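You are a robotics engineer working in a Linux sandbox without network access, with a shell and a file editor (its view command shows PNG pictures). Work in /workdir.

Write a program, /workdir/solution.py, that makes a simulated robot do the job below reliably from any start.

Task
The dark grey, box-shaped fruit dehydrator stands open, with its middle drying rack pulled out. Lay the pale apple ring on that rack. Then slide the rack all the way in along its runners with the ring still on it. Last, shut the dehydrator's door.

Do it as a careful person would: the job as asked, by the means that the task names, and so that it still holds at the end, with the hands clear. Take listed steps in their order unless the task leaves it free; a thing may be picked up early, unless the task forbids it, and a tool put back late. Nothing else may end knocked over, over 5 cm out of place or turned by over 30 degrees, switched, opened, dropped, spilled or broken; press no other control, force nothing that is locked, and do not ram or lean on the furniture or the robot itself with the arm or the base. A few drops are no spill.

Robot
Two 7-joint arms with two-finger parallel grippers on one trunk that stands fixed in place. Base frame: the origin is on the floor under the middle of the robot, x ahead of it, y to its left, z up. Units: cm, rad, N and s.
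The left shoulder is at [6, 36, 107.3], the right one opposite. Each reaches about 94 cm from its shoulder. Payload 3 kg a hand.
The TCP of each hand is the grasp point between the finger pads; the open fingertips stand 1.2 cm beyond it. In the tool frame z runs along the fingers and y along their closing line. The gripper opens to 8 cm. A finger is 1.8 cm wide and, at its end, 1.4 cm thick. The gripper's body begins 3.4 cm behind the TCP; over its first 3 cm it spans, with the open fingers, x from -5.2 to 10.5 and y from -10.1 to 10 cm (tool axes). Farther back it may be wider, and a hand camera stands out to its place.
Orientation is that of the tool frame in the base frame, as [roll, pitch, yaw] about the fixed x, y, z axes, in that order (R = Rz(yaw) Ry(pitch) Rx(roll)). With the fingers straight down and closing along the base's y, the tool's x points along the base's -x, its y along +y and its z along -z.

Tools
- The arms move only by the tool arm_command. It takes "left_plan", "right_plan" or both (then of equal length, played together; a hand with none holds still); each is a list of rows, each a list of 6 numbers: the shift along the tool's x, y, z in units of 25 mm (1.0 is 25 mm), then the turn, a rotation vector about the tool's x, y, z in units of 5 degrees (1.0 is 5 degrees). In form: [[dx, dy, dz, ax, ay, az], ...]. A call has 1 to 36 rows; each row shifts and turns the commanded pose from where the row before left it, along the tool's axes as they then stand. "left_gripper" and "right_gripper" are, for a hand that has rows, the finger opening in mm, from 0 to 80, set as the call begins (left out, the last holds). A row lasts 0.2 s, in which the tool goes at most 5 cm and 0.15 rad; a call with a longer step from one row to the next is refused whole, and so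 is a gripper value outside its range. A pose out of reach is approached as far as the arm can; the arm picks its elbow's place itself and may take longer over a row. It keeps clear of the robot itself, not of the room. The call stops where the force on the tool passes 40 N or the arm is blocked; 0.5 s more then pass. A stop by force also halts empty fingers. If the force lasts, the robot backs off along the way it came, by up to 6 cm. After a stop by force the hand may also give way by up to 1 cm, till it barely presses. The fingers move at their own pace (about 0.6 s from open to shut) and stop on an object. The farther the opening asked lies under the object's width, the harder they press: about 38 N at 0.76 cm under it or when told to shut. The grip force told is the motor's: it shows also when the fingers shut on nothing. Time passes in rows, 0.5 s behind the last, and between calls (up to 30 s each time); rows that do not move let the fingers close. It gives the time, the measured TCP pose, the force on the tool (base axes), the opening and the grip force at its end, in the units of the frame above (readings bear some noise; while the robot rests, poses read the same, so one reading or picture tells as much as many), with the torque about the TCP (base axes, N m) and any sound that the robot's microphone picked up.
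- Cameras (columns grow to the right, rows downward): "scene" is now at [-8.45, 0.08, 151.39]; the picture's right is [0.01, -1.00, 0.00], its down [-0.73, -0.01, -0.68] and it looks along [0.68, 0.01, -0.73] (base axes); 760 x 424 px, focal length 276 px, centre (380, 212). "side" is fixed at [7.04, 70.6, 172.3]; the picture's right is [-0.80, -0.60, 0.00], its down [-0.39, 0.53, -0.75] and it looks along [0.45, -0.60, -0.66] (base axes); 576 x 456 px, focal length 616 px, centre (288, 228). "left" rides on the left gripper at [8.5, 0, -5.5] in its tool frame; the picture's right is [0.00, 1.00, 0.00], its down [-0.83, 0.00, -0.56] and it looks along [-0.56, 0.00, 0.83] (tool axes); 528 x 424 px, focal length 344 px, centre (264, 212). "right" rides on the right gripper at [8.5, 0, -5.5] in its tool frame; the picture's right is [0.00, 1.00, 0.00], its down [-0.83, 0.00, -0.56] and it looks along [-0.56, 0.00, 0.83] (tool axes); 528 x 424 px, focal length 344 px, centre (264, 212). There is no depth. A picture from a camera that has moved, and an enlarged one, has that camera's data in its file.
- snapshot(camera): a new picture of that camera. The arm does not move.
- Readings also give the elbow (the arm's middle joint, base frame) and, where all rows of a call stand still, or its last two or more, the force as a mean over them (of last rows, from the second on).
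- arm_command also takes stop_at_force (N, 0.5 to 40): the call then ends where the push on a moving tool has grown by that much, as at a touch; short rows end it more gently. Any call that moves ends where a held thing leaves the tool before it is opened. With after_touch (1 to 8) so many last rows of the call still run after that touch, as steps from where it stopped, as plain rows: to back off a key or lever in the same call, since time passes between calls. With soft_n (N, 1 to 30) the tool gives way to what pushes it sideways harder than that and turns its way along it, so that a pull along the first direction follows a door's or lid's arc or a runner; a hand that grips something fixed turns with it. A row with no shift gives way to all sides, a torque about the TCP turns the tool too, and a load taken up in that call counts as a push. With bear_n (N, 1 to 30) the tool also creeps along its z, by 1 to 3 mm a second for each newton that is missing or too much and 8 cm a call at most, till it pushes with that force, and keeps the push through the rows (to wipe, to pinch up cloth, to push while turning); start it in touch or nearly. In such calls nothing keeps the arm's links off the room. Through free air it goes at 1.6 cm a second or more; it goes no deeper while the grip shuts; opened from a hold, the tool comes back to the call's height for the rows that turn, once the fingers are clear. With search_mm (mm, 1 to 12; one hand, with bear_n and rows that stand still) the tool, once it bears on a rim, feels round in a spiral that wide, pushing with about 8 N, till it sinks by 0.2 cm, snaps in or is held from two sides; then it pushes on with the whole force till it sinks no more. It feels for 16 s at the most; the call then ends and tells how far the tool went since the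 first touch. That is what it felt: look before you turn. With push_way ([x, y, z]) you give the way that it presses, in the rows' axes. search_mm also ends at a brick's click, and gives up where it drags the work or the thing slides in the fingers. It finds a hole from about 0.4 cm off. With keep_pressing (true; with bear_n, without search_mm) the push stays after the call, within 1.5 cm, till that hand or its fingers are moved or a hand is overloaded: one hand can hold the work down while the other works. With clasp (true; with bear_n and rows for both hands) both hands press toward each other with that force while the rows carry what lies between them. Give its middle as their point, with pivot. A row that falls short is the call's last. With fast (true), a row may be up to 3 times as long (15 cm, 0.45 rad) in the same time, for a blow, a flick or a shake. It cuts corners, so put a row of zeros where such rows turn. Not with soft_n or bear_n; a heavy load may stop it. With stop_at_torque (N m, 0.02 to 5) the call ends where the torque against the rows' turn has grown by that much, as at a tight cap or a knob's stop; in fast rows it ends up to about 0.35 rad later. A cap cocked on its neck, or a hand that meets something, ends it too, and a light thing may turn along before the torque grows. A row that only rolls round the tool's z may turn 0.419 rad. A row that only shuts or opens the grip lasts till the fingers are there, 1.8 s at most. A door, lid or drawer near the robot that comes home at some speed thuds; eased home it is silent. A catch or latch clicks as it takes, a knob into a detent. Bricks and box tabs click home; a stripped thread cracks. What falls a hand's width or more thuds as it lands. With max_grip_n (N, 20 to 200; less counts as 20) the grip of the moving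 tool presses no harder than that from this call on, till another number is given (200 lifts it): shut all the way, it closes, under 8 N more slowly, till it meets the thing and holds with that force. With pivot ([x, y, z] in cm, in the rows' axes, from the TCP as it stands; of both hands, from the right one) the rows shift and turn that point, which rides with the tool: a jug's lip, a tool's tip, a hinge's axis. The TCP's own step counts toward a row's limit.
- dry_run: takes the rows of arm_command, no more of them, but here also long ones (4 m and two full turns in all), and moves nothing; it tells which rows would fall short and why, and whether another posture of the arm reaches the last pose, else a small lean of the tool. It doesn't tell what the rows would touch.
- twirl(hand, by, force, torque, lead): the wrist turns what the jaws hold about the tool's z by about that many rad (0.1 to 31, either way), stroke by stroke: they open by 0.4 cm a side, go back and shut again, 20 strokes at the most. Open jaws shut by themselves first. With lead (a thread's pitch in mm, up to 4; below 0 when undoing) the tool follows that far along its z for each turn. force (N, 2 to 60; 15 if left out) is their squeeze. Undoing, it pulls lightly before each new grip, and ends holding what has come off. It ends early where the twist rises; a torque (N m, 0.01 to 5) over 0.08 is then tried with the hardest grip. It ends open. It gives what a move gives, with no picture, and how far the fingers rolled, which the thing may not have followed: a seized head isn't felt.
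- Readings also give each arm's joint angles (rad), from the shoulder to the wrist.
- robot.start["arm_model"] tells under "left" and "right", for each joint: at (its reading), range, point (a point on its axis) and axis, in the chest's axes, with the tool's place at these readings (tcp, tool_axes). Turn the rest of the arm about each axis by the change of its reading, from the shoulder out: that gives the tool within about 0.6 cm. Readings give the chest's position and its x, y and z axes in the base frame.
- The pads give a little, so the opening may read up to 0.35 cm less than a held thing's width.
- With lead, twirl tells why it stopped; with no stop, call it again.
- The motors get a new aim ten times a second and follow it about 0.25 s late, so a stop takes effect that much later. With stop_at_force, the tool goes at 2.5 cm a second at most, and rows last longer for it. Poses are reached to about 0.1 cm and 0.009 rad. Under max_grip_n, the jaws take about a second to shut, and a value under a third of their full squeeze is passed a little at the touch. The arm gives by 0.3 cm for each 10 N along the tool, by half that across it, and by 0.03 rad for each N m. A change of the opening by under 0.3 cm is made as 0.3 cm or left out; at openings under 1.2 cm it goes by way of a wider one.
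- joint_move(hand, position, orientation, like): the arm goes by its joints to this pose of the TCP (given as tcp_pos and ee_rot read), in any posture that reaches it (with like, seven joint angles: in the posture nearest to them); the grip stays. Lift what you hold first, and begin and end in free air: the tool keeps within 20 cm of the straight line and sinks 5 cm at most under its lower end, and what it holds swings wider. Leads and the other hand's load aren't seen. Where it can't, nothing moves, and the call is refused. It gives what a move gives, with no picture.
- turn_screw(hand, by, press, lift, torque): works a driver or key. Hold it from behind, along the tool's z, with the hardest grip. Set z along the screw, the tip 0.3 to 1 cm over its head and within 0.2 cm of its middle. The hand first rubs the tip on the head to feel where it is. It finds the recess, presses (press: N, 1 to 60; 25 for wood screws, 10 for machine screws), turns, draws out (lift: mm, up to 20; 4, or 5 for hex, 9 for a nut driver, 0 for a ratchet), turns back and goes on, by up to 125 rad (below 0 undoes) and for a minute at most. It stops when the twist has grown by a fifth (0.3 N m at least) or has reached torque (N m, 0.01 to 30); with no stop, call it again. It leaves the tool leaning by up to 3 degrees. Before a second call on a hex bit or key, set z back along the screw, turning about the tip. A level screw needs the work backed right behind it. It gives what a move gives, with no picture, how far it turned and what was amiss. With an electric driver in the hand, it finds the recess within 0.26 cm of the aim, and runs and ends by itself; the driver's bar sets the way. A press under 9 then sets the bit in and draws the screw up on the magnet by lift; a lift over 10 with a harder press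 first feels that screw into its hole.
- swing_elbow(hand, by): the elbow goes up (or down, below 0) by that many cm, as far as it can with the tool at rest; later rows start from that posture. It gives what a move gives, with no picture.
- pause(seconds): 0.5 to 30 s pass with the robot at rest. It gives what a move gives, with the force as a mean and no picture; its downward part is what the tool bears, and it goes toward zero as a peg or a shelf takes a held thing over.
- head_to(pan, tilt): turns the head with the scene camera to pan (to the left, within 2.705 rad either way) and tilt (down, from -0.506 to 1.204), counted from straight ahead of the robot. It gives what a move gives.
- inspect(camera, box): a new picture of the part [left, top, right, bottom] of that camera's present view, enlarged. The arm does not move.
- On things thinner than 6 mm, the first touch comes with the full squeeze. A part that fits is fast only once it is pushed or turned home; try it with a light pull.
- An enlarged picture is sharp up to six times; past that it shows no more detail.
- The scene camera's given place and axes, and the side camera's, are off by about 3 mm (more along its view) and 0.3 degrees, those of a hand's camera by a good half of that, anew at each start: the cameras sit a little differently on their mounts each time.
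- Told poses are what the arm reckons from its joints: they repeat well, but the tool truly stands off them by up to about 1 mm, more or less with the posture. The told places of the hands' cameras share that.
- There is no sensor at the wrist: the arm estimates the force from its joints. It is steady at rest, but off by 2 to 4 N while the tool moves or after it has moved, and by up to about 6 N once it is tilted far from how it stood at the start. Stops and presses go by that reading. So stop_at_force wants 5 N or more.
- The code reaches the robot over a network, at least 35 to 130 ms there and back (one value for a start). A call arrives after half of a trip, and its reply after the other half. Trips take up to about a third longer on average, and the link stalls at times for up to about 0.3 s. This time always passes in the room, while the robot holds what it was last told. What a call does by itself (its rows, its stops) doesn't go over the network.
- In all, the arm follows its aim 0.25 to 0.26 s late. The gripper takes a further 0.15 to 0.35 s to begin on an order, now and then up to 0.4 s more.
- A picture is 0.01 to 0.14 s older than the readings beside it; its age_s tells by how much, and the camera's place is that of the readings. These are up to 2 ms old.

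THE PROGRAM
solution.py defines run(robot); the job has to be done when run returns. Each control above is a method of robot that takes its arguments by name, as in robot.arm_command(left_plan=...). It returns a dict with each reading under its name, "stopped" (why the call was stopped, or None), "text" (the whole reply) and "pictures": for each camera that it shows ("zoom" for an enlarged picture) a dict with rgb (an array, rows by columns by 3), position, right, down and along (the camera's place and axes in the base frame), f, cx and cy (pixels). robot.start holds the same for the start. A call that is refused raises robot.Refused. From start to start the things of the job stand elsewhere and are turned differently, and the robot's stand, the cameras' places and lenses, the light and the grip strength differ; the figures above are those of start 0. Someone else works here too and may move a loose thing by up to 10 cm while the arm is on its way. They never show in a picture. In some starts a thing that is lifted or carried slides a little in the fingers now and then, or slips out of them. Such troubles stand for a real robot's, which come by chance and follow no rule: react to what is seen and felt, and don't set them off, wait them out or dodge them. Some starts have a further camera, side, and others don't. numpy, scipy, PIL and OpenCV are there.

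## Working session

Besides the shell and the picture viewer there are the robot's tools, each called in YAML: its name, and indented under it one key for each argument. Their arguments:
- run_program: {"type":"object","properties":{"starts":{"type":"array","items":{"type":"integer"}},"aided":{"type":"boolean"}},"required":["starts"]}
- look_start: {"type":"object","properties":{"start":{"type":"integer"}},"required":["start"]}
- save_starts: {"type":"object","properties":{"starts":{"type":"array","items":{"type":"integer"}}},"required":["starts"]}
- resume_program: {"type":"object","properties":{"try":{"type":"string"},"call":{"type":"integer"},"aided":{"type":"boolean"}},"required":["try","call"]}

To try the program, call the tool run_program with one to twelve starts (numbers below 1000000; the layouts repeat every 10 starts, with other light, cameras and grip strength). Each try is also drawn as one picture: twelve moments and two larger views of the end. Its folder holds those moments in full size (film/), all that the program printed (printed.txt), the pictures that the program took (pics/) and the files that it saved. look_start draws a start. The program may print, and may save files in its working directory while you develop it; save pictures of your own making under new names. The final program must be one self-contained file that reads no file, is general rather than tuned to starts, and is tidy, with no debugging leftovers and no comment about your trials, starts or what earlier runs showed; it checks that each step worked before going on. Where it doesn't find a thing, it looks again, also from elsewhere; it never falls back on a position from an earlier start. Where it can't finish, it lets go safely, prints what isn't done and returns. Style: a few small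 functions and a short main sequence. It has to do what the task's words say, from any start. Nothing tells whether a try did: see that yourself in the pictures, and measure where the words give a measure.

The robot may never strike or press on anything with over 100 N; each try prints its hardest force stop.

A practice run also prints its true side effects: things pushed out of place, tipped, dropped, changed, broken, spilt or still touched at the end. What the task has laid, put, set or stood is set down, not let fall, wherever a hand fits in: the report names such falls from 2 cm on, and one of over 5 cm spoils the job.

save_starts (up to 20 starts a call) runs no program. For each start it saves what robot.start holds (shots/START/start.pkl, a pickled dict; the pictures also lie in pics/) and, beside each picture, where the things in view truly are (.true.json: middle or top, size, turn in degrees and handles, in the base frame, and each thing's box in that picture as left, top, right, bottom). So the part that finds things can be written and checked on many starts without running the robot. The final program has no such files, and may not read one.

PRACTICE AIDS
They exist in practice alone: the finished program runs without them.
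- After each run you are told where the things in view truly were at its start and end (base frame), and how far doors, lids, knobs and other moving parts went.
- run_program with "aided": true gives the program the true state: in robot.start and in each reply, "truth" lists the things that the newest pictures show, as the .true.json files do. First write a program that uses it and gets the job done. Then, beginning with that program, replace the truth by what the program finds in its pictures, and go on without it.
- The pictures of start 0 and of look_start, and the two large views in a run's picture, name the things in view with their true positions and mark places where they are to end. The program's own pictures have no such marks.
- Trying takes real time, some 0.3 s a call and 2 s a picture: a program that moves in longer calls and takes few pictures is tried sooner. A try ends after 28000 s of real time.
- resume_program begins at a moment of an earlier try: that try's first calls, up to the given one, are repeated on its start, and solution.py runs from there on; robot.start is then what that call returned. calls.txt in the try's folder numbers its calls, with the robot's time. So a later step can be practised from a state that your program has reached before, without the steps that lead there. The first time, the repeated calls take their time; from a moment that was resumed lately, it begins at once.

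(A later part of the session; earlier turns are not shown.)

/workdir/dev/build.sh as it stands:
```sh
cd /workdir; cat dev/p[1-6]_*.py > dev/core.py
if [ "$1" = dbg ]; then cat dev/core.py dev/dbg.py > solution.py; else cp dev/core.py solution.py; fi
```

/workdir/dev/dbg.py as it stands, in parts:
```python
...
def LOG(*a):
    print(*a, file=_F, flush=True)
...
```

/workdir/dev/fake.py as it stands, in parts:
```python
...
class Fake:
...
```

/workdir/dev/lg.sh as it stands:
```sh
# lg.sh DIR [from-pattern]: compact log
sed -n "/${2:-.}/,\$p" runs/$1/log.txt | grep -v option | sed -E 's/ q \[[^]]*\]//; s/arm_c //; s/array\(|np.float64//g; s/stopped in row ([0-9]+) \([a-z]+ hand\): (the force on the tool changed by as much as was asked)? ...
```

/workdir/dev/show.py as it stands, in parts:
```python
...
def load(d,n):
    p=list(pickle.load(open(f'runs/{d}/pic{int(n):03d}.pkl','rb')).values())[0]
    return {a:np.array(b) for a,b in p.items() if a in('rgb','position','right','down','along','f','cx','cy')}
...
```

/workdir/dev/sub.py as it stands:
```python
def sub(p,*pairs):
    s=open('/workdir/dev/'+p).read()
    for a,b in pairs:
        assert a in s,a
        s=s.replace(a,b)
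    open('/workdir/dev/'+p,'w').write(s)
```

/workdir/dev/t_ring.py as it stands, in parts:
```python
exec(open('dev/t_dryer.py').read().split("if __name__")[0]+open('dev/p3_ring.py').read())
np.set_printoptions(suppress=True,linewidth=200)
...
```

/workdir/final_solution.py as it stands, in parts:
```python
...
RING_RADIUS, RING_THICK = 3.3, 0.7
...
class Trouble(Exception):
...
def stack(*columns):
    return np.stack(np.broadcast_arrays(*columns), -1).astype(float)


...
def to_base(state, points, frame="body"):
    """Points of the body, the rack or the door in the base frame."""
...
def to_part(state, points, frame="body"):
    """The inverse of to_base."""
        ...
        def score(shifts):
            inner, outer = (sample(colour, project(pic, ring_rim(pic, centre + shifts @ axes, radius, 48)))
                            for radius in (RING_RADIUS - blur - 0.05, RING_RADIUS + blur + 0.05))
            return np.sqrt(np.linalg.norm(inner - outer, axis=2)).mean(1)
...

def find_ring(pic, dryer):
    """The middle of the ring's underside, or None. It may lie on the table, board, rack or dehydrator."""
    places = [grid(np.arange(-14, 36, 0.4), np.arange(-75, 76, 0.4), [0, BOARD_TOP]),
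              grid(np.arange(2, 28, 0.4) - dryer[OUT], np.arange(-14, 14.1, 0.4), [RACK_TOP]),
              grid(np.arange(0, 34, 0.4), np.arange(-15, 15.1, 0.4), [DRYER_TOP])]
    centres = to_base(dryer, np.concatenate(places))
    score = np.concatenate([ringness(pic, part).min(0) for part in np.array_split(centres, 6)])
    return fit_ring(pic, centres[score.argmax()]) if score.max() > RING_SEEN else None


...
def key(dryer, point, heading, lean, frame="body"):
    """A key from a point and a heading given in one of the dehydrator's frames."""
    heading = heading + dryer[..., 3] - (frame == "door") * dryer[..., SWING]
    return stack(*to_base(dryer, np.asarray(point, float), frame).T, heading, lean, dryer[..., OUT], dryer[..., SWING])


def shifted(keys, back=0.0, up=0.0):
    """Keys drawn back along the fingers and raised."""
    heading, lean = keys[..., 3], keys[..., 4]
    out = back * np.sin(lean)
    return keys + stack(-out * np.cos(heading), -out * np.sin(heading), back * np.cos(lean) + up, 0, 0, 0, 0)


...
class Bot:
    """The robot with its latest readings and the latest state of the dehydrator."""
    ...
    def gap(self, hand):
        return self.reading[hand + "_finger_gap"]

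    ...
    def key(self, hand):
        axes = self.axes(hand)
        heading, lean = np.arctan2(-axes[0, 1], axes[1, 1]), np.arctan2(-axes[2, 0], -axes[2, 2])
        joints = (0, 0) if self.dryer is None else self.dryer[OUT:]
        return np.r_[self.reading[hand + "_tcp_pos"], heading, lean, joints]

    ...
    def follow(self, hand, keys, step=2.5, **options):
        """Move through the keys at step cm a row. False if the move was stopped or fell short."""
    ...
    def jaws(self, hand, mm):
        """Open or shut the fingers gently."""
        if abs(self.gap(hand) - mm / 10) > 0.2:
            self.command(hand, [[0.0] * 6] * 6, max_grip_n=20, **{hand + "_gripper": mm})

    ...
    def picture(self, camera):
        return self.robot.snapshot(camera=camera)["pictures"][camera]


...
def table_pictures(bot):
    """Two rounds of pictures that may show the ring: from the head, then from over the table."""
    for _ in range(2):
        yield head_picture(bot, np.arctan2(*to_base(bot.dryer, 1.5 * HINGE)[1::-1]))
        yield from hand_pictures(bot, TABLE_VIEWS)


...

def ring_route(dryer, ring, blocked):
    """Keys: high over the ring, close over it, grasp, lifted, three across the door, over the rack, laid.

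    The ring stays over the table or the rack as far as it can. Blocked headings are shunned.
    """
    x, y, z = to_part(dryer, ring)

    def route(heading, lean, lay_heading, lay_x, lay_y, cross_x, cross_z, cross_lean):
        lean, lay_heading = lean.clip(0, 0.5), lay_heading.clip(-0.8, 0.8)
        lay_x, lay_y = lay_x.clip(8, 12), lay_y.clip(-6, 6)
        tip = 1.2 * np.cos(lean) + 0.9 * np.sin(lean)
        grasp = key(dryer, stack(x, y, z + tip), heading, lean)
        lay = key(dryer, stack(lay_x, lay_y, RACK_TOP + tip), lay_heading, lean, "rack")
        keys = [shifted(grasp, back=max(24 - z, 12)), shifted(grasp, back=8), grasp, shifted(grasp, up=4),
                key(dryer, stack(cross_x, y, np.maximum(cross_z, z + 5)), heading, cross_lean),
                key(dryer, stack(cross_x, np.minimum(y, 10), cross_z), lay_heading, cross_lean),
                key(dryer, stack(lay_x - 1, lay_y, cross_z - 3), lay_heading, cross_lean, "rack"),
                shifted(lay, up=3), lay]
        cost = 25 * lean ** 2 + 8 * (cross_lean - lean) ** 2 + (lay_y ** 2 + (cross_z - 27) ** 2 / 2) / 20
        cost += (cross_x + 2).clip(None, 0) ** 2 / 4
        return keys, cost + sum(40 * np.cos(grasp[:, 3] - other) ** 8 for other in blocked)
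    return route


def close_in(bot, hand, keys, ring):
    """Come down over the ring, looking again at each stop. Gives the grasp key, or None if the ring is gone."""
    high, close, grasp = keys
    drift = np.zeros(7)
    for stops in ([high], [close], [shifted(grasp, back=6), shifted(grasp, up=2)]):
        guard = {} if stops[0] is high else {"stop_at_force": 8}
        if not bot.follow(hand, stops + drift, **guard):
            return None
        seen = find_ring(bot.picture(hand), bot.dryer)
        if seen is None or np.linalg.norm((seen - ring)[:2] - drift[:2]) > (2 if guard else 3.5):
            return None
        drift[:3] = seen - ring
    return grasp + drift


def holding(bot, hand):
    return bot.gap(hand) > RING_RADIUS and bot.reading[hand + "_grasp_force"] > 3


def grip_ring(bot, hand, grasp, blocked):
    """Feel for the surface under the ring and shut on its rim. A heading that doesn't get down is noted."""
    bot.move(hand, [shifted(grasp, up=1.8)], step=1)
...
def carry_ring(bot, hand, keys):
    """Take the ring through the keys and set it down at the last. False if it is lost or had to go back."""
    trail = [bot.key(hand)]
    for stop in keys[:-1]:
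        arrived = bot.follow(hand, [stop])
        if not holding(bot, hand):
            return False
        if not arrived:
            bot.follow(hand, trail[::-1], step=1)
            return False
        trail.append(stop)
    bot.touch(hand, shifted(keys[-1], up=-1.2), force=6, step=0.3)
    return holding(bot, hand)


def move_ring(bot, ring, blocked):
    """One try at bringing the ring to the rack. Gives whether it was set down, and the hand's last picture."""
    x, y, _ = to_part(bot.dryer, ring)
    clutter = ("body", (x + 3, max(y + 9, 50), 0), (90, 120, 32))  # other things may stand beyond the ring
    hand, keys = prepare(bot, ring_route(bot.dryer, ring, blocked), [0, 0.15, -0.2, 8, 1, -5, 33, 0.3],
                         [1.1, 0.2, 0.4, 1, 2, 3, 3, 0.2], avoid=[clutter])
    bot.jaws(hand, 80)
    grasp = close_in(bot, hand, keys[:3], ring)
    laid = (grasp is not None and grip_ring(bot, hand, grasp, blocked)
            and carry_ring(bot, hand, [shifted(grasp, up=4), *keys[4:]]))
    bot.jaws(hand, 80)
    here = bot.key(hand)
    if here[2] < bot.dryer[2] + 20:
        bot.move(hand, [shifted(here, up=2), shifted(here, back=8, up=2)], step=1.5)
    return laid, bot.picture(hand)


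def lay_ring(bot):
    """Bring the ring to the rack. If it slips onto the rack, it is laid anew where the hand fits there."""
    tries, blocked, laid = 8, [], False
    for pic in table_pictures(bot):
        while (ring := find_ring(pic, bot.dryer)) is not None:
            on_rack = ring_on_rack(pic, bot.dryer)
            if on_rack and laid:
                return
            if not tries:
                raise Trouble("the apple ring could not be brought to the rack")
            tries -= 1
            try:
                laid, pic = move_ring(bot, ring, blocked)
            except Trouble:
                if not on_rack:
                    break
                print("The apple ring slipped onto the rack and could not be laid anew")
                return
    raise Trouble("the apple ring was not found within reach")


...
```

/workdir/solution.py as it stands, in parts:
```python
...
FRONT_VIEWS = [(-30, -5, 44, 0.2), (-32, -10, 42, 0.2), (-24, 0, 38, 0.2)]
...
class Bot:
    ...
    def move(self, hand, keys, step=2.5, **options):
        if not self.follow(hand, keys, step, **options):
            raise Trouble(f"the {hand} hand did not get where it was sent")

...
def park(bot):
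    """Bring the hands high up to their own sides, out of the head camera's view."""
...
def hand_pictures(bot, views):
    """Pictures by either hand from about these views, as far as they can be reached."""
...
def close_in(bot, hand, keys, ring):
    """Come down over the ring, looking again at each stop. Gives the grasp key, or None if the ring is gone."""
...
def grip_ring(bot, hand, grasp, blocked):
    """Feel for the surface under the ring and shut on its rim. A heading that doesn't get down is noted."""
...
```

```bash
cd /workdir && mkdir -p dev/bak2 && cp dev/p[1-6]_*.py dev/bak2/ && python3 - <<'E'
import sys; sys.path.insert(0,'dev')
from sub import sub
sub('p3_ring.py',
('''def find_ring(pic, dryer):
    """The middle of the ring's underside, or None. It may lie on the table, board, rack or dehydrator."""
''','''def find_ring(pic, dryer, expected=np.inf):
    """The middle of the ring's underside, or None. It may lie on the table, board, rack or dehydrator.

    Where it is expected, a fainter sight of it will do.
    """
'''),
('''for part in np.array_split(centres, 6)])
''','''for part in np.array_split(centres, 6)])
    score[np.linalg.norm(centres - expected, axis=1) < 1] *= 1.5
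'''))
sub('p6_steps.py',
('''    """Two rounds of pictures that may show the ring: from the head, then from over the table."""
    for _ in range(2):''','''    """Several rounds of pictures that may show the ring: from the head, then from over the table."""
    for _ in range(4):'''),
('''def ring_route(dryer, ring, blocked):
    """Keys: high over the ring, close over it, grasp, lifted, three across the door, over the rack, laid.
''','''def ring_route(dryer, ring, on_rack, blocked):
    """Keys: high over the ring, close over it, grasp, lifted, across the door if need be, over its place, laid.
'''),
('''        keys = [shifted(grasp, back=max(24 - z, 12)), shifted(grasp, back=8), grasp, shifted(grasp, up=4),
                key(dryer, stack(cross_x, y, np.maximum(cross_z, z + 5)), heading, cross_lean),
                key(dryer, stack(cross_x, np.minimum(y, 10), cross_z), lay_heading, cross_lean),
                key(dryer, stack(lay_x - 1, lay_y, cross_z - 3), lay_heading, cross_lean, "rack"),
                shifted(lay, up=3), lay]
''','''        across = [key(dryer, stack(cross_x, y, np.maximum(cross_z, z + 5)), heading, cross_lean),
                  key(dryer, stack(lay_x, lay_y, cross_z - 2), lay_heading, cross_lean, "rack")]
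        keys = [shifted(grasp, back=max(24 - z, 12)), shifted(grasp, back=8), grasp, shifted(grasp, up=3),
                *([] if on_rack else across), shifted(lay, up=1.8), lay]
'''),
('(cross_x + 2).clip(None, 0) ** 2 / 4','cross_x.clip(None, 0) ** 2 / 4'),
('seen = find_ring(bot.picture(hand), bot.dryer)','seen = find_ring(bot.picture(hand), bot.dryer, ring + drift[:3])'),
('''def holding(bot, hand):
    return bot.gap(hand) > RING_RADIUS and bot.reading[hand + "_grasp_force"] > 3
''','''def holding(bot, hand):
    """Whether the ring is between the fingers. A grip that has gone slack is shut anew."""
    if bot.reading[hand + "_grasp_force"] < 3:
        bot.jaws(hand, 25)
    return bot.gap(hand) > RING_RADIUS
'''),
('arrived = bot.follow(hand, [stop])','arrived = bot.follow(hand, [stop], step=3)'),
('def move_ring(bot, ring, blocked):','def move_ring(bot, ring, on_rack, blocked):'),
('ring_route(bot.dryer, ring, blocked), [0, 0.15, -0.2, 8, 1, -5, 33, 0.3]','ring_route(bot.dryer, ring, on_rack, blocked), [0, 0.15, -0.2, 8, 1, -2, 33, 0.3]'),
('[shifted(grasp, up=4), *keys[4:]]','[shifted(grasp, up=3), *keys[4:]]'),
('tries, blocked, laid = 8, [], False','tries, blocked, laid = 15, [], False'),
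('move_ring(bot, ring, blocked)\n','move_ring(bot, ring, on_rack, blocked)\n'))
E
sh dev/build.sh; awk 'length>120{print FNR": "length}' solution.py; cp final_solution.py solution.py
cat > /tmp/rp.py <<'E'
import sys,pickle,numpy as np,time
sys.path.insert(0,'dev'); import fake; from fake import C
from multiprocessing import Pool
PL=C.plan
def job(a):
    i,ring=a
    t=pickle.load(open(f'runs/003_start{i}/pics.pkl','rb'))['truth']; s=np.array([*t['O'][:2],86,t['yaw'],18,np.radians(110)])
    if ring is None: ring=(C.to_part(s,t['ring'])-[0,0,.3]).round(1).tolist()
    bot=C.Bot(fake.Fake(pickle.load(open(f'shots/{i}/start.pkl','rb')))); bot.dryer=s; opts=[]; nums={}
    def plan(bot,hand,*a,**k):
        r=PL(bot,hand,*a,**k)
        if len(r[3])>6: opts.append('%s%.0f'%(hand[0],r[0])); nums[hand]=r[3]
        return r
    C.plan=plan
    class Done(Exception): pass
    def ci(bot,hand,keys,r): raise Done(hand)
    C.close_in=ci
    try: C.move_ring(bot,C.to_base(s,np.array(ring,float)),5<ring[2]<15,[])
    except Done as d: print(i,ring,'OK',d.args[0][0],nums[d.args[0]].round(1).tolist(),' '.join(opts),flush=True)
    except C.Trouble: print(i,ring,'FAIL',' '.join(opts),flush=True)
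J=eval(sys.argv[1])
Pool(2).map(job,J,1)
E
export OMP_NUM_THREADS=1 OPENBLAS_NUM_THREADS=1; time python3 /tmp/rp.py "[(i,None) for i in range(10)]+[(i,r) for i in (0,1,5,6) for r in ([-11,0,10.4],[-9.5,4,10.4],[-10.5,-6,10.4],[-5,27,0])]"
```

```text
0 [3.5, 47.3, 1.4] OK l [0.6, 0.1, -0.3, 6.7, 0.3, -0.3, 31.5, 0.3] l66 r2657
1 [3.5, 50.8, 1.4] OK l [0.8, 0.1, -0.3, 7.5, 3.6, -0.3, 30.4, 0.4] l75 r2327
3 [3.5, 35.9, 1.4] OK l [0.4, -0.0, -0.3, 6.5, -0.3, -0.4, 33.6, 0.2] l67 r1473
2 [3.5, 52.0, 1.4] OK l [0.7, 0.1, -0.2, 7.8, -0.2, -1.3, 31.4, 0.3] l67 r7728
4 [3.5, 47.9, 1.4] OK l [0.6, 0.1, -0.3, 6.6, 1.3, 1.1, 31.7, 0.2] l66 r2640
5 [3.5, 31.1, 1.4] OK l [-0.6, 0.0, -0.3, 7.6, 1.1, -0.2, 34.6, 0.2] l70 r2364 l67 r2755
6 [3.5, 35.0, 1.4] OK l [-0.4, -0.1, -0.3, 7.1, 0.6, -0.6, 34.1, 0.2] l67 r1282
7 [3.5, 56.4, 1.4] OK l [0.7, 0.1, -0.2, 6.8, -0.5, -0.2, 31.4, 0.2] l67 r5181
8 [10.6, 42.0, 1.4] OK l [0.6, 0.1, -0.2, 7.4, 1.9, -0.1, 31.8, 0.2] l68 r2646
0 [-11, 0, 10.4] OK r [-0.3, -0.0, -0.4, 7.1, 0.2, 0.6, 29.2, 0.0] l94 r94
9 [10.5, 42.0, 1.4] OK l [0.6, 0.2, -0.4, 7.2, 3.4, -1.3, 30.6, 0.5] l79 r1829
0 [-9.5, 4, 10.4] OK r [-0.3, 0.1, -0.3, 7.6, 0.4, 3.4, 27.4, 0.1] l99 r97
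0 [-10.5, -6, 10.4] OK r [0.3, 0.1, 0.0, 7.1, 0.2, 3.7, 29.9, 0.2] l106 r104
1 [-11, 0, 10.4] OK r [-0.3, 0.0, -0.3, 7.4, 0.8, 0.4, 30.9, 0.0] l116 r94
1 [-9.5, 4, 10.4] OK r [-0.3, 0.1, -0.2, 7.6, -0.1, -0.2, 30.3, 0.1] l111 r98
0 [-5, 27, 0] OK l [-1.7, 0.1, -0.2, 7.3, 0.2, 0.9, 36.4, 0.2] l103 r1222 l98 r1263
1 [-10.5, -6, 10.4] OK r [0.3, 0.2, 0.0, 7.9, -0.3, 0.1, 31.3, 0.3] l158 r105
5 [-11, 0, 10.4] OK l [-0.2, -0.0, -0.4, 7.4, 0.5, -0.7, 27.7, 0.1] l94 r94
5 [-9.5, 4, 10.4] OK l [-0.3, 0.1, -0.2, 6.9, 1.4, 0.2, 29.3, 0.1] l98 r98
5 [-10.5, -6, 10.4] OK r [0.3, 0.1, -0.1, 7.1, 2.1, 1.3, 28.3, 0.2] l105 r105
1 [-5, 27, 0] OK l [-1.7, 0.1, -0.4, 7.5, 3.9, -2.2, 35.1, 0.5] l112 r1150 l107 r1222
6 [-11, 0, 10.4] OK r [-0.3, 0.0, -0.4, 7.2, 0.4, 1.1, 25.7, 0.0] l95 r94
6 [-9.5, 4, 10.4] OK r [-0.3, 0.1, -0.2, 7.0, 0.1, -0.8, 27.9, 0.1] l100 r99
6 [-10.5, -6, 10.4] OK r [0.3, 0.1, -0.1, 7.8, 1.5, 1.8, 27.9, 0.1] l107 r104
5 [-5, 27, 0] OK l [-1.7, 0.1, -0.2, 7.9, -0.1, -0.0, 36.3, 0.2] l103 r1383 l99 r1424
6 [-5, 27, 0] OK l [-1.7, 0.1, -0.2, 7.7, 0.5, -0.0, 36.4, 0.2] l101 r1180 l99 r1244
real	1m57.589s
user	3m38.186s
sys	0m0.438s
```

```bash
cd /workdir && cat > dev/loop.py <<'E'

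# ---- practice only: lay the ring, carry it back, lay it again
_S = {}
_carry0 = carry_ring
def carry_ring(bot, hand, keys):
    if len(keys) > 3 and "keys" not in _S: _S["keys"], _S["hand"] = [bot.key(hand)] + list(keys), hand
    r = _carry0(bot, hand, keys)
    tr = bot.reading.get("truth", [])
    at = [(to_part(bot.dryer, np.array(t["centre"], float)).round(1).tolist(), t["tilt"]) for t in (tr["things"] if isinstance(tr, dict) else tr) if t["name"] == "apple ring"]
    LOG("RES", _S.get("mode", "fwd"), len(keys), hand[0], r, "" if r else (to_part(bot.dryer, bot.key(hand)[:3]).round(1).tolist(), at))
    return r
_lay0 = lay_ring
def lay_ring(bot):
    for n in range(5):
        _S["mode"] = "fwd"; _lay0(bot); LOG("RES ---- laid", n)
        if n == 4: break
        _S["mode"] = "back"
        K, hand = _S["keys"], _S["hand"]
        park(bot)
        ring = find_ring(next(hand_pictures(bot, FRONT_VIEWS)), bot.dryer); park(bot)
        if ring is None or to_part(bot.dryer, ring)[0] > -8.5: LOG("RES deep", ring); return
        g = K[-1].copy(); g[:2] = ring[:2]
        bot.move(hand, [K[-3], shifted(g, back=8)], step=3, **{hand + "_gripper": 80})
        grasp = close_in(bot, hand, [shifted(g, back=12), shifted(g, back=8), g], ring)
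        if grasp is not None and grip_ring(bot, hand, grasp, []):
            bot.follow(hand, [shifted(grasp, up=3)]); bot.follow(hand, [K[-3]], step=4.8)
            if holding(bot, hand):
                bot.follow(hand, [K[-4]], step=4.8)
                carry_ring(bot, hand, [shifted(K[0], up=1.8), K[0]])
        bot.jaws(hand, 80); here = bot.key(hand)
        if here[2] < bot.dryer[2] + 20: bot.move(hand, [shifted(here, up=2), shifted(here, back=8, up=2)], step=1.5)
lay_ring.__name__ = "lay_ring"
E
sh dev/build.sh dbg && cat dev/loop.py >> solution.py
```

```text
(no output)
```

run_program:
  starts: [34,41,53,55]
  aided: true

```text
start 34: the program ran to its end; ended at 680 s after 239 calls; force stops 0; side effects: none; picture: runs/022_start34/film.png
truly, at the start (base frame, cm): apple ring middle [62.0, 42.9, 87.7], turned 180.0 degrees; middle drying tray top [55.0, -5.0, 96.4], turned 180.0 degrees; middle drying tray middle [56.3, -5.0, 96.2], slid to 18.0 (shut 0.0, open 20.0); dehydrator door middle [43.9, 14.5, 98.0], turned to 110.0 degrees (shut 0.0, open 110.0); dehydrator dial middle [57.4, -14.0, 113.2], turned to 0.0 degrees (shut 0.0, open 150.0); fruit dehydrator middle [75.2, -5.0, 101.5], turned -90.0 degrees; top drying tray middle [74.3, -5.0, 103.2], slid to 0.0 (shut 0.0, open 20.0)
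truly, at the end (base frame, cm): apple ring middle [66.6, -4.4, 96.7], turned 146.0 degrees; middle drying tray top [73.0, -5.0, 96.4], turned 180.0 degrees; middle drying tray middle [74.3, -5.0, 96.2], slid to 0.0 (shut 0.0, open 20.0); dehydrator door middle [59.3, -5.2, 98.0], turned to 0.0 degrees (shut 0.0, open 110.0)
truly, parts that move: middle drying tray slides from 0 (shut) to 200 (open) mm: 180 at the start, -0 to 180 on the way, 0 at the end; dehydrator door turns from 0 (shut) to 110 (open) degrees: 110 at the start, 0 to 110 on the way, 0 at the end; dehydrator dial turns from 0 (shut) to 150 (open) degrees: 0 at the start, 0 to 0 on the way, 0 at the end; top drying tray slides from 0 (shut) to 200 (open) mm: 0 at the start, 0 to 0 on the way, 0 at the end; steriliser thermostat turns from 0 (shut) to 160 (open) degrees: 0 at the start, 0 to 0 on the way, 0 at the end; bottom drying tray slides from 0 (shut) to 200 (open) mm: 0 at the start, 0 to 0 on the way, 0 at the end

start 41: the program ran to its end; ended at 521 s after 192 calls; force stops 0; side effects: none; picture: runs/022_start41/film.png
truly, at the start (base frame, cm): apple ring middle [77.0, 25.8, 87.7], turned 180.0 degrees; middle drying tray top [70.0, -25.0, 96.4], turned -180.0 degrees; middle drying tray middle [71.3, -25.0, 96.2], slid to 18.0 (shut 0.0, open 20.0); dehydrator door middle [58.9, -5.5, 98.0], turned to 110.0 degrees (shut 0.0, open 110.0); dehydrator dial middle [72.4, -34.0, 113.2], turned to 0.0 degrees (shut 0.0, open 150.0); apple ring board middle [77.0, 28.8, 86.7], turned 180.0 degrees
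truly, at the end (base frame, cm): apple ring middle [63.6, -24.8, 96.7], turned -153.0 degrees; middle drying tray top [70.2, -25.0, 96.4], turned -180.0 degrees; middle drying tray middle [71.4, -25.0, 96.2], slid to 17.85 (shut 0.0, open 20.0); dehydrator door middle [58.9, -5.5, 98.0], turned to 110.0 degrees (shut 0.0, open 110.0)
truly, parts that move: middle drying tray slides from 0 (shut) to 200 (open) mm: 180 at the start, 178.5 to 180 on the way, 178.5 at the end; dehydrator door turns from 0 (shut) to 110 (open) degrees: 110 at the start, 110 to 110 on the way, 110 at the end; dehydrator dial turns from 0 (shut) to 150 (open) degrees: 0 at the start, 0 to 0 on the way, 0 at the end; steriliser thermostat turns from 0 (shut) to 160 (open) degrees: 0 at the start, 0 to 0 on the way, 0 at the end; top drying tray slides from 0 (shut) to 200 (open) mm: 0 at the start, 0 to 0 on the way, 0 at the end; bottom drying tray slides from 0 (shut) to 200 (open) mm: 0 at the start, 0 to 0 on the way, 0 at the end
Not done: lay_ring, slide_rack_in, shut_door: the left hand did not get where it was sent

start 53: the program ran to its end; ended at 685 s after 255 calls; force stops 0; side effects: none; picture: runs/022_start53/film.png
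truly, at the start (base frame, cm): apple ring middle [62.0, 35.9, 87.7], turned 180.0 degrees; middle drying tray top [55.0, 0.0, 96.4], turned 180.0 degrees; middle drying tray middle [56.3, 0.0, 96.2], slid to 18.0 (shut 0.0, open 20.0); dehydrator door middle [44.0, 19.5, 98.0], turned to 110.0 degrees (shut 0.0, open 110.0); dehydrator dial middle [57.4, -9.0, 113.2], turned to 0.0 degrees (shut 0.0, open 150.0); top drying tray middle [74.3, 0.0, 103.2], slid to 0.0 (shut 0.0, open 20.0); fruit dehydrator middle [75.2, 0.0, 101.5], turned -90.0 degrees; bottom drying tray middle [74.3, 0.0, 89.2], slid to 0.0 (shut 0.0, open 20.0); apple ring board middle [62.0, 38.9, 86.7], turned 180.0 degrees
truly, at the end (base frame, cm): apple ring middle [66.4, 0.4, 96.7], turned 132.0 degrees; middle drying tray top [73.0, 0.0, 96.4], turned 180.0 degrees; middle drying tray middle [74.3, 0.0, 96.2], slid to 0.0 (shut 0.0, open 20.0); dehydrator door middle [59.3, -0.2, 98.0], turned to 0.0 degrees (shut 0.0, open 110.0)
truly, parts that move: middle drying tray slides from 0 (shut) to 200 (open) mm: 180 at the start, -0 to 180 on the way, 0 at the end; dehydrator door turns from 0 (shut) to 110 (open) degrees: 110 at the start, 0 to 110 on the way, 0 at the end; dehydrator dial turns from 0 (shut) to 150 (open) degrees: 0 at the start, 0 to 0 on the way, 0 at the end; top drying tray slides from 0 (shut) to 200 (open) mm: 0 at the start, 0 to 0 on the way, 0 at the end; bottom drying tray slides from 0 (shut) to 200 (open) mm: 0 at the start, 0 to 0 on the way, 0 at the end; steriliser thermostat turns from 0 (shut) to 160 (open) degrees: 0 at the start, 0 to 0 on the way, 0 at the end

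start 55: the program ran to its end; ended at 611 s after 215 calls; force stops 0; side effects: none; picture: runs/022_start55/film.png
truly, at the start (base frame, cm): apple ring middle [62.0, 41.1, 87.7], turned 180.0 degrees; middle drying tray top [55.0, 10.0, 96.4], turned -180.0 degrees; middle drying tray middle [56.3, 10.0, 96.2], slid to 18.0 (shut 0.0, open 20.0); dehydrator door middle [43.9, 29.5, 98.0], turned to 110.0 degrees (shut 0.0, open 110.0); dehydrator dial middle [57.4, 1.0, 113.2], turned to 0.0 degrees (shut 0.0, open 150.0); fruit dehydrator middle [75.2, 10.0, 101.5], turned -90.0 degrees; top drying tray middle [74.3, 10.0, 103.2], slid to 0.0 (shut 0.0, open 20.0); apple ring board middle [62.0, 44.1, 86.7], turned 180.0 degrees
truly, at the end (base frame, cm): apple ring middle [72.8, 9.2, 96.7], turned -105.0 degrees; middle drying tray middle [74.3, 10.0, 96.2], slid to 0.0 (shut 0.0, open 20.0); dehydrator door middle [59.3, 9.8, 98.0], turned to 0.0 degrees (shut 0.0, open 110.0)
truly, parts that move: middle drying tray slides from 0 (shut) to 200 (open) mm: 180 at the start, -0 to 180 on the way, 0 at the end; dehydrator door turns from 0 (shut) to 110 (open) degrees: 110 at the start, 0 to 110 on the way, 0 at the end; dehydrator dial turns from 0 (shut) to 150 (open) degrees: 0 at the start, 0 to 0 on the way, 0 at the end; top drying tray slides from 0 (shut) to 200 (open) mm: 0 at the start, 0 to 0 on the way, 0 at the end; bottom drying tray slides from 0 (shut) to 200 (open) mm: 0 at the start, 0 to 0 on the way, 0 at the end
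The apple ring slipped onto the rack and could not be laid anew
```

```bash
cd /workdir && cp final_solution.py solution.py; for s in 34 41 53 55; do echo "== $s"; grep '^RES' runs/022_start$s/log.txt | sed 's/RES //; s/np.float64//g' | cut -c1-110; done; echo; W=170 sh dev/lg.sh 022_start41 | tail -12
```

```text
== 34
fwd 5 l True 
---- laid 0
back 2 l True 
fwd 5 l True 
---- laid 1
back 2 l False ([4.4, 50.2, 7.8], [([3.3, 49.8, 1.8], 0)])
fwd 5 l True 
---- laid 2
back 2 l True 
fwd 5 l True 
---- laid 3
back 2 l True 
fwd 5 l True 
---- laid 4
== 41
fwd 5 l True 
---- laid 0
back 2 l True 
fwd 5 l False ([5.6, 53.8, 14.8], [([7.0, 53.8, 2.2], 0)])
fwd 5 l False ([4.7, 53.8, 15.3], [([6.0, 53.7, 2.2], 0)])
fwd 5 l True 
---- laid 1
back 2 l False ([7.6, 53.6, 5.1], [([-4.5, 25.4, 0.8], 0)])
fwd 5 l True 
---- laid 2
fwd 3 r True 
---- laid 3
== 53
fwd 5 l True 
---- laid 0
back 2 l True 
fwd 5 l True 
---- laid 1
back 2 l True 
fwd 5 l True 
---- laid 2
back 2 l True 
fwd 5 l True 
---- laid 3
back 2 l True 
fwd 5 l False ([-10.1, 2.4, 13.4], [([-10.1, 2.3, 11.1], 0)])
fwd 3 l True 
---- laid 4
== 55
fwd 5 l True 
---- laid 0
back 2 l True 
fwd 5 l True 
---- laid 1
back 2 l True 
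fwd 5 l True 
---- laid 2
back 2 l True 
fwd 5 l True 
---- laid 3
---- laid 4

 #184 t492 r 6 [ 63.8 -24.72 97.77] F [-0.2 0.8 0.6] gap 8.0 gf 0.0 
 #185 t494 r 8 [ 62.84 -24.7 107.7 ] F [-0.4 1.1 -0.4] gap 8.0 gf 0.0 
 #186 snapshot right
find_ring ([ 64.14, -24.77, 95.7 ]), [-9.77, 0.3 , 10.18])) 0.5s
RES ---- laid 3
 #187 t499 r 16 [ 32.05 -50.09 130.06] F [ 0.6 1.5 -0.9] gap 8.0 gf 0.1 
 #188 t503 r 8 [ 43.94 -30.06 129.37] F [0. 0.3 0.5] gap 8.0 gf 0.1 
 #189 snapshot right
find_ring ([ 63.93, -24.82, 95.93]), [-9.98, 0.25, 10.4 ])) 1.1s
 #190 t507 r 9 [ 32. -49.99 129.95] F [-0.1 0.1 -0.5] gap 8.0 gf 0.0 
 #191 t513 l 31 [ 63.08 -23.33 108.28] F [ 1.7 -0.5 0.4] gap 8.0 gf 0.0 
 #192 t521 l 29 [ 32.03 49.99 130.03] F [ 1.9 -0.7 0.6] gap 8.0 gf 0.1 
```

```bash
cd /workdir && W=120 sh dev/lg.sh 022_start55 'laid 3' | sed -n '18,34p'; sh dev/build.sh && cp solution.py final_solution.py && grep -c 'LOG\|truth' solution.py; awk 'length>120{print FNR": "length}' solution.py; python3 -c "import ast;ast.parse(open('solution.py').read())"; sed -n '/^def ring_route/,/^# ---.*rack and door/p' solution.py | head -60
```

```text
<< close_in 
 #180 t428 l 8 [ 48.2 10.66 109.47] F [1.2 0.7 0.6] gap 7.94 gf 0.1 
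 #181 t432 l 17 [ 32. 50.06 129.94] F [1.9 0.9 0.8] gap 7.94 gf 0.0 
 #182 head_to {'pan': 0.5078085233726486, 'tilt': 0.7}
 #183 snapshot scene
find_ring ([55.33, 9.09, 96.32]), [-3.14, -0.94, 10.4 ])) 0.6s
RES ---- laid 4
>> survey
 #184 t464 l 16 [ 28.49 5.11 129.9 ] F [1. 1.8 1.4] gap 7.94 gf 0.0 
 #185 snapshot left
fit_dryer ([ 58.67, 10.07, 85.85, 0.05, 18.2 , 101.73]), (0.34)) 0.6s
<< survey 
>> push_rack
 #186 t469 l 16 [ 32.15 50.04 130.02] F [0.7 0.1 0.5] gap 7.94 gf 0.1 
 #187 t478 r 21 [ 37.54 10.06 113.38] F [-1.7 -1.6 0.7] gap 0.0 gf 31.2 
 #188 t481 r 9 [37.66 10.07 97.32] F [-1.5 0.1 2.3] gap 0.0 gf 31.9 
 #189 t489 r 8 [57.3 10.09 97.4 ] F [-2. -0.4 1.3] gap 0.0 gf 31.2 
0
def ring_route(dryer, ring, on_rack, blocked):
    """Keys: high over the ring, close over it, grasp, lifted, across the door if need be, over its place, laid.

    The ring stays over the table or the rack as far as it can. Blocked headings are shunned.
    """
    x, y, z = to_part(dryer, ring)

    def route(heading, lean, lay_heading, lay_x, lay_y, cross_x, cross_z, cross_lean):
        lean, lay_heading = lean.clip(0, 0.5), lay_heading.clip(-0.8, 0.8)
        lay_x, lay_y = lay_x.clip(8, 12), lay_y.clip(-6, 6)
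        tip = 1.2 * np.cos(lean) + 0.9 * np.sin(lean)
        grasp = key(dryer, stack(x, y, z + tip), heading, lean)
        lay = key(dryer, stack(lay_x, lay_y, RACK_TOP + tip), lay_heading, lean, "rack")
        across = [key(dryer, stack(cross_x, y, np.maximum(cross_z, z + 5)), heading, cross_lean),
                  key(dryer, stack(lay_x, lay_y, cross_z - 2), lay_heading, cross_lean, "rack")]
        keys = [shifted(grasp, back=max(24 - z, 12)), shifted(grasp, back=8), grasp, shifted(grasp, up=3),
                *([] if on_rack else across), shifted(lay, up=1.8), lay]
        cost = 25 * lean ** 2 + 8 * (cross_lean - lean) ** 2 + (lay_y ** 2 + (cross_z - 27) ** 2 / 2) / 20
        cost += cross_x.clip(None, 0) ** 2 / 4
        return keys, cost + sum(40 * np.cos(grasp[:, 3] - other) ** 8 for other in blocked)
    return route


def close_in(bot, hand, keys, ring):
    """Come down over the ring, looking again at each stop. Gives the grasp key, or None if the ring is gone."""
    high, close, grasp = keys
    drift = np.zeros(7)
    for stops in ([high], [close], [shifted(grasp, back=6), shifted(grasp, up=2)]):
        guard = {} if stops[0] is high else {"stop_at_force": 8}
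        if not bot.follow(hand, stops + drift, **guard):
            return None
        seen = find_ring(bot.picture(hand), bot.dryer, ring + drift[:3])
        if seen is None or np.linalg.norm((seen - ring)[:2] - drift[:2]) > (2 if guard else 3.5):
            return None
        drift[:3] = seen - ring
    return grasp + drift


def holding(bot, hand):
    """Whether the ring is between the fingers. A grip that has gone slack is shut anew."""
    if bot.reading[hand + "_grasp_force"] < 3:
        bot.jaws(hand, 25)
    return bot.gap(hand) > RING_RADIUS


def grip_ring(bot, hand, grasp, blocked):
    """Feel for the surface under the ring and shut on its rim. A heading that doesn't get down is noted."""
    bot.move(hand, [shifted(grasp, up=1.8)], step=1)
    bot.touch(hand, shifted(grasp, up=-0.9), force=6, step=0.25)
    if bot.key(hand)[2] > grasp[2] + 0.55:
        blocked.append(grasp[3])
        return False
    bot.move(hand, [shifted(bot.key(hand), up=0.08)])
    bot.jaws(hand, 25)
    return -1.1 < bot.gap(hand) - 2 * RING_RADIUS < 0.3


def carry_ring(bot, hand, keys):
    """Take the ring through the keys and set it down at the last. False if it is lost or had to go back."""
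    trail = [bot.key(hand)]
```

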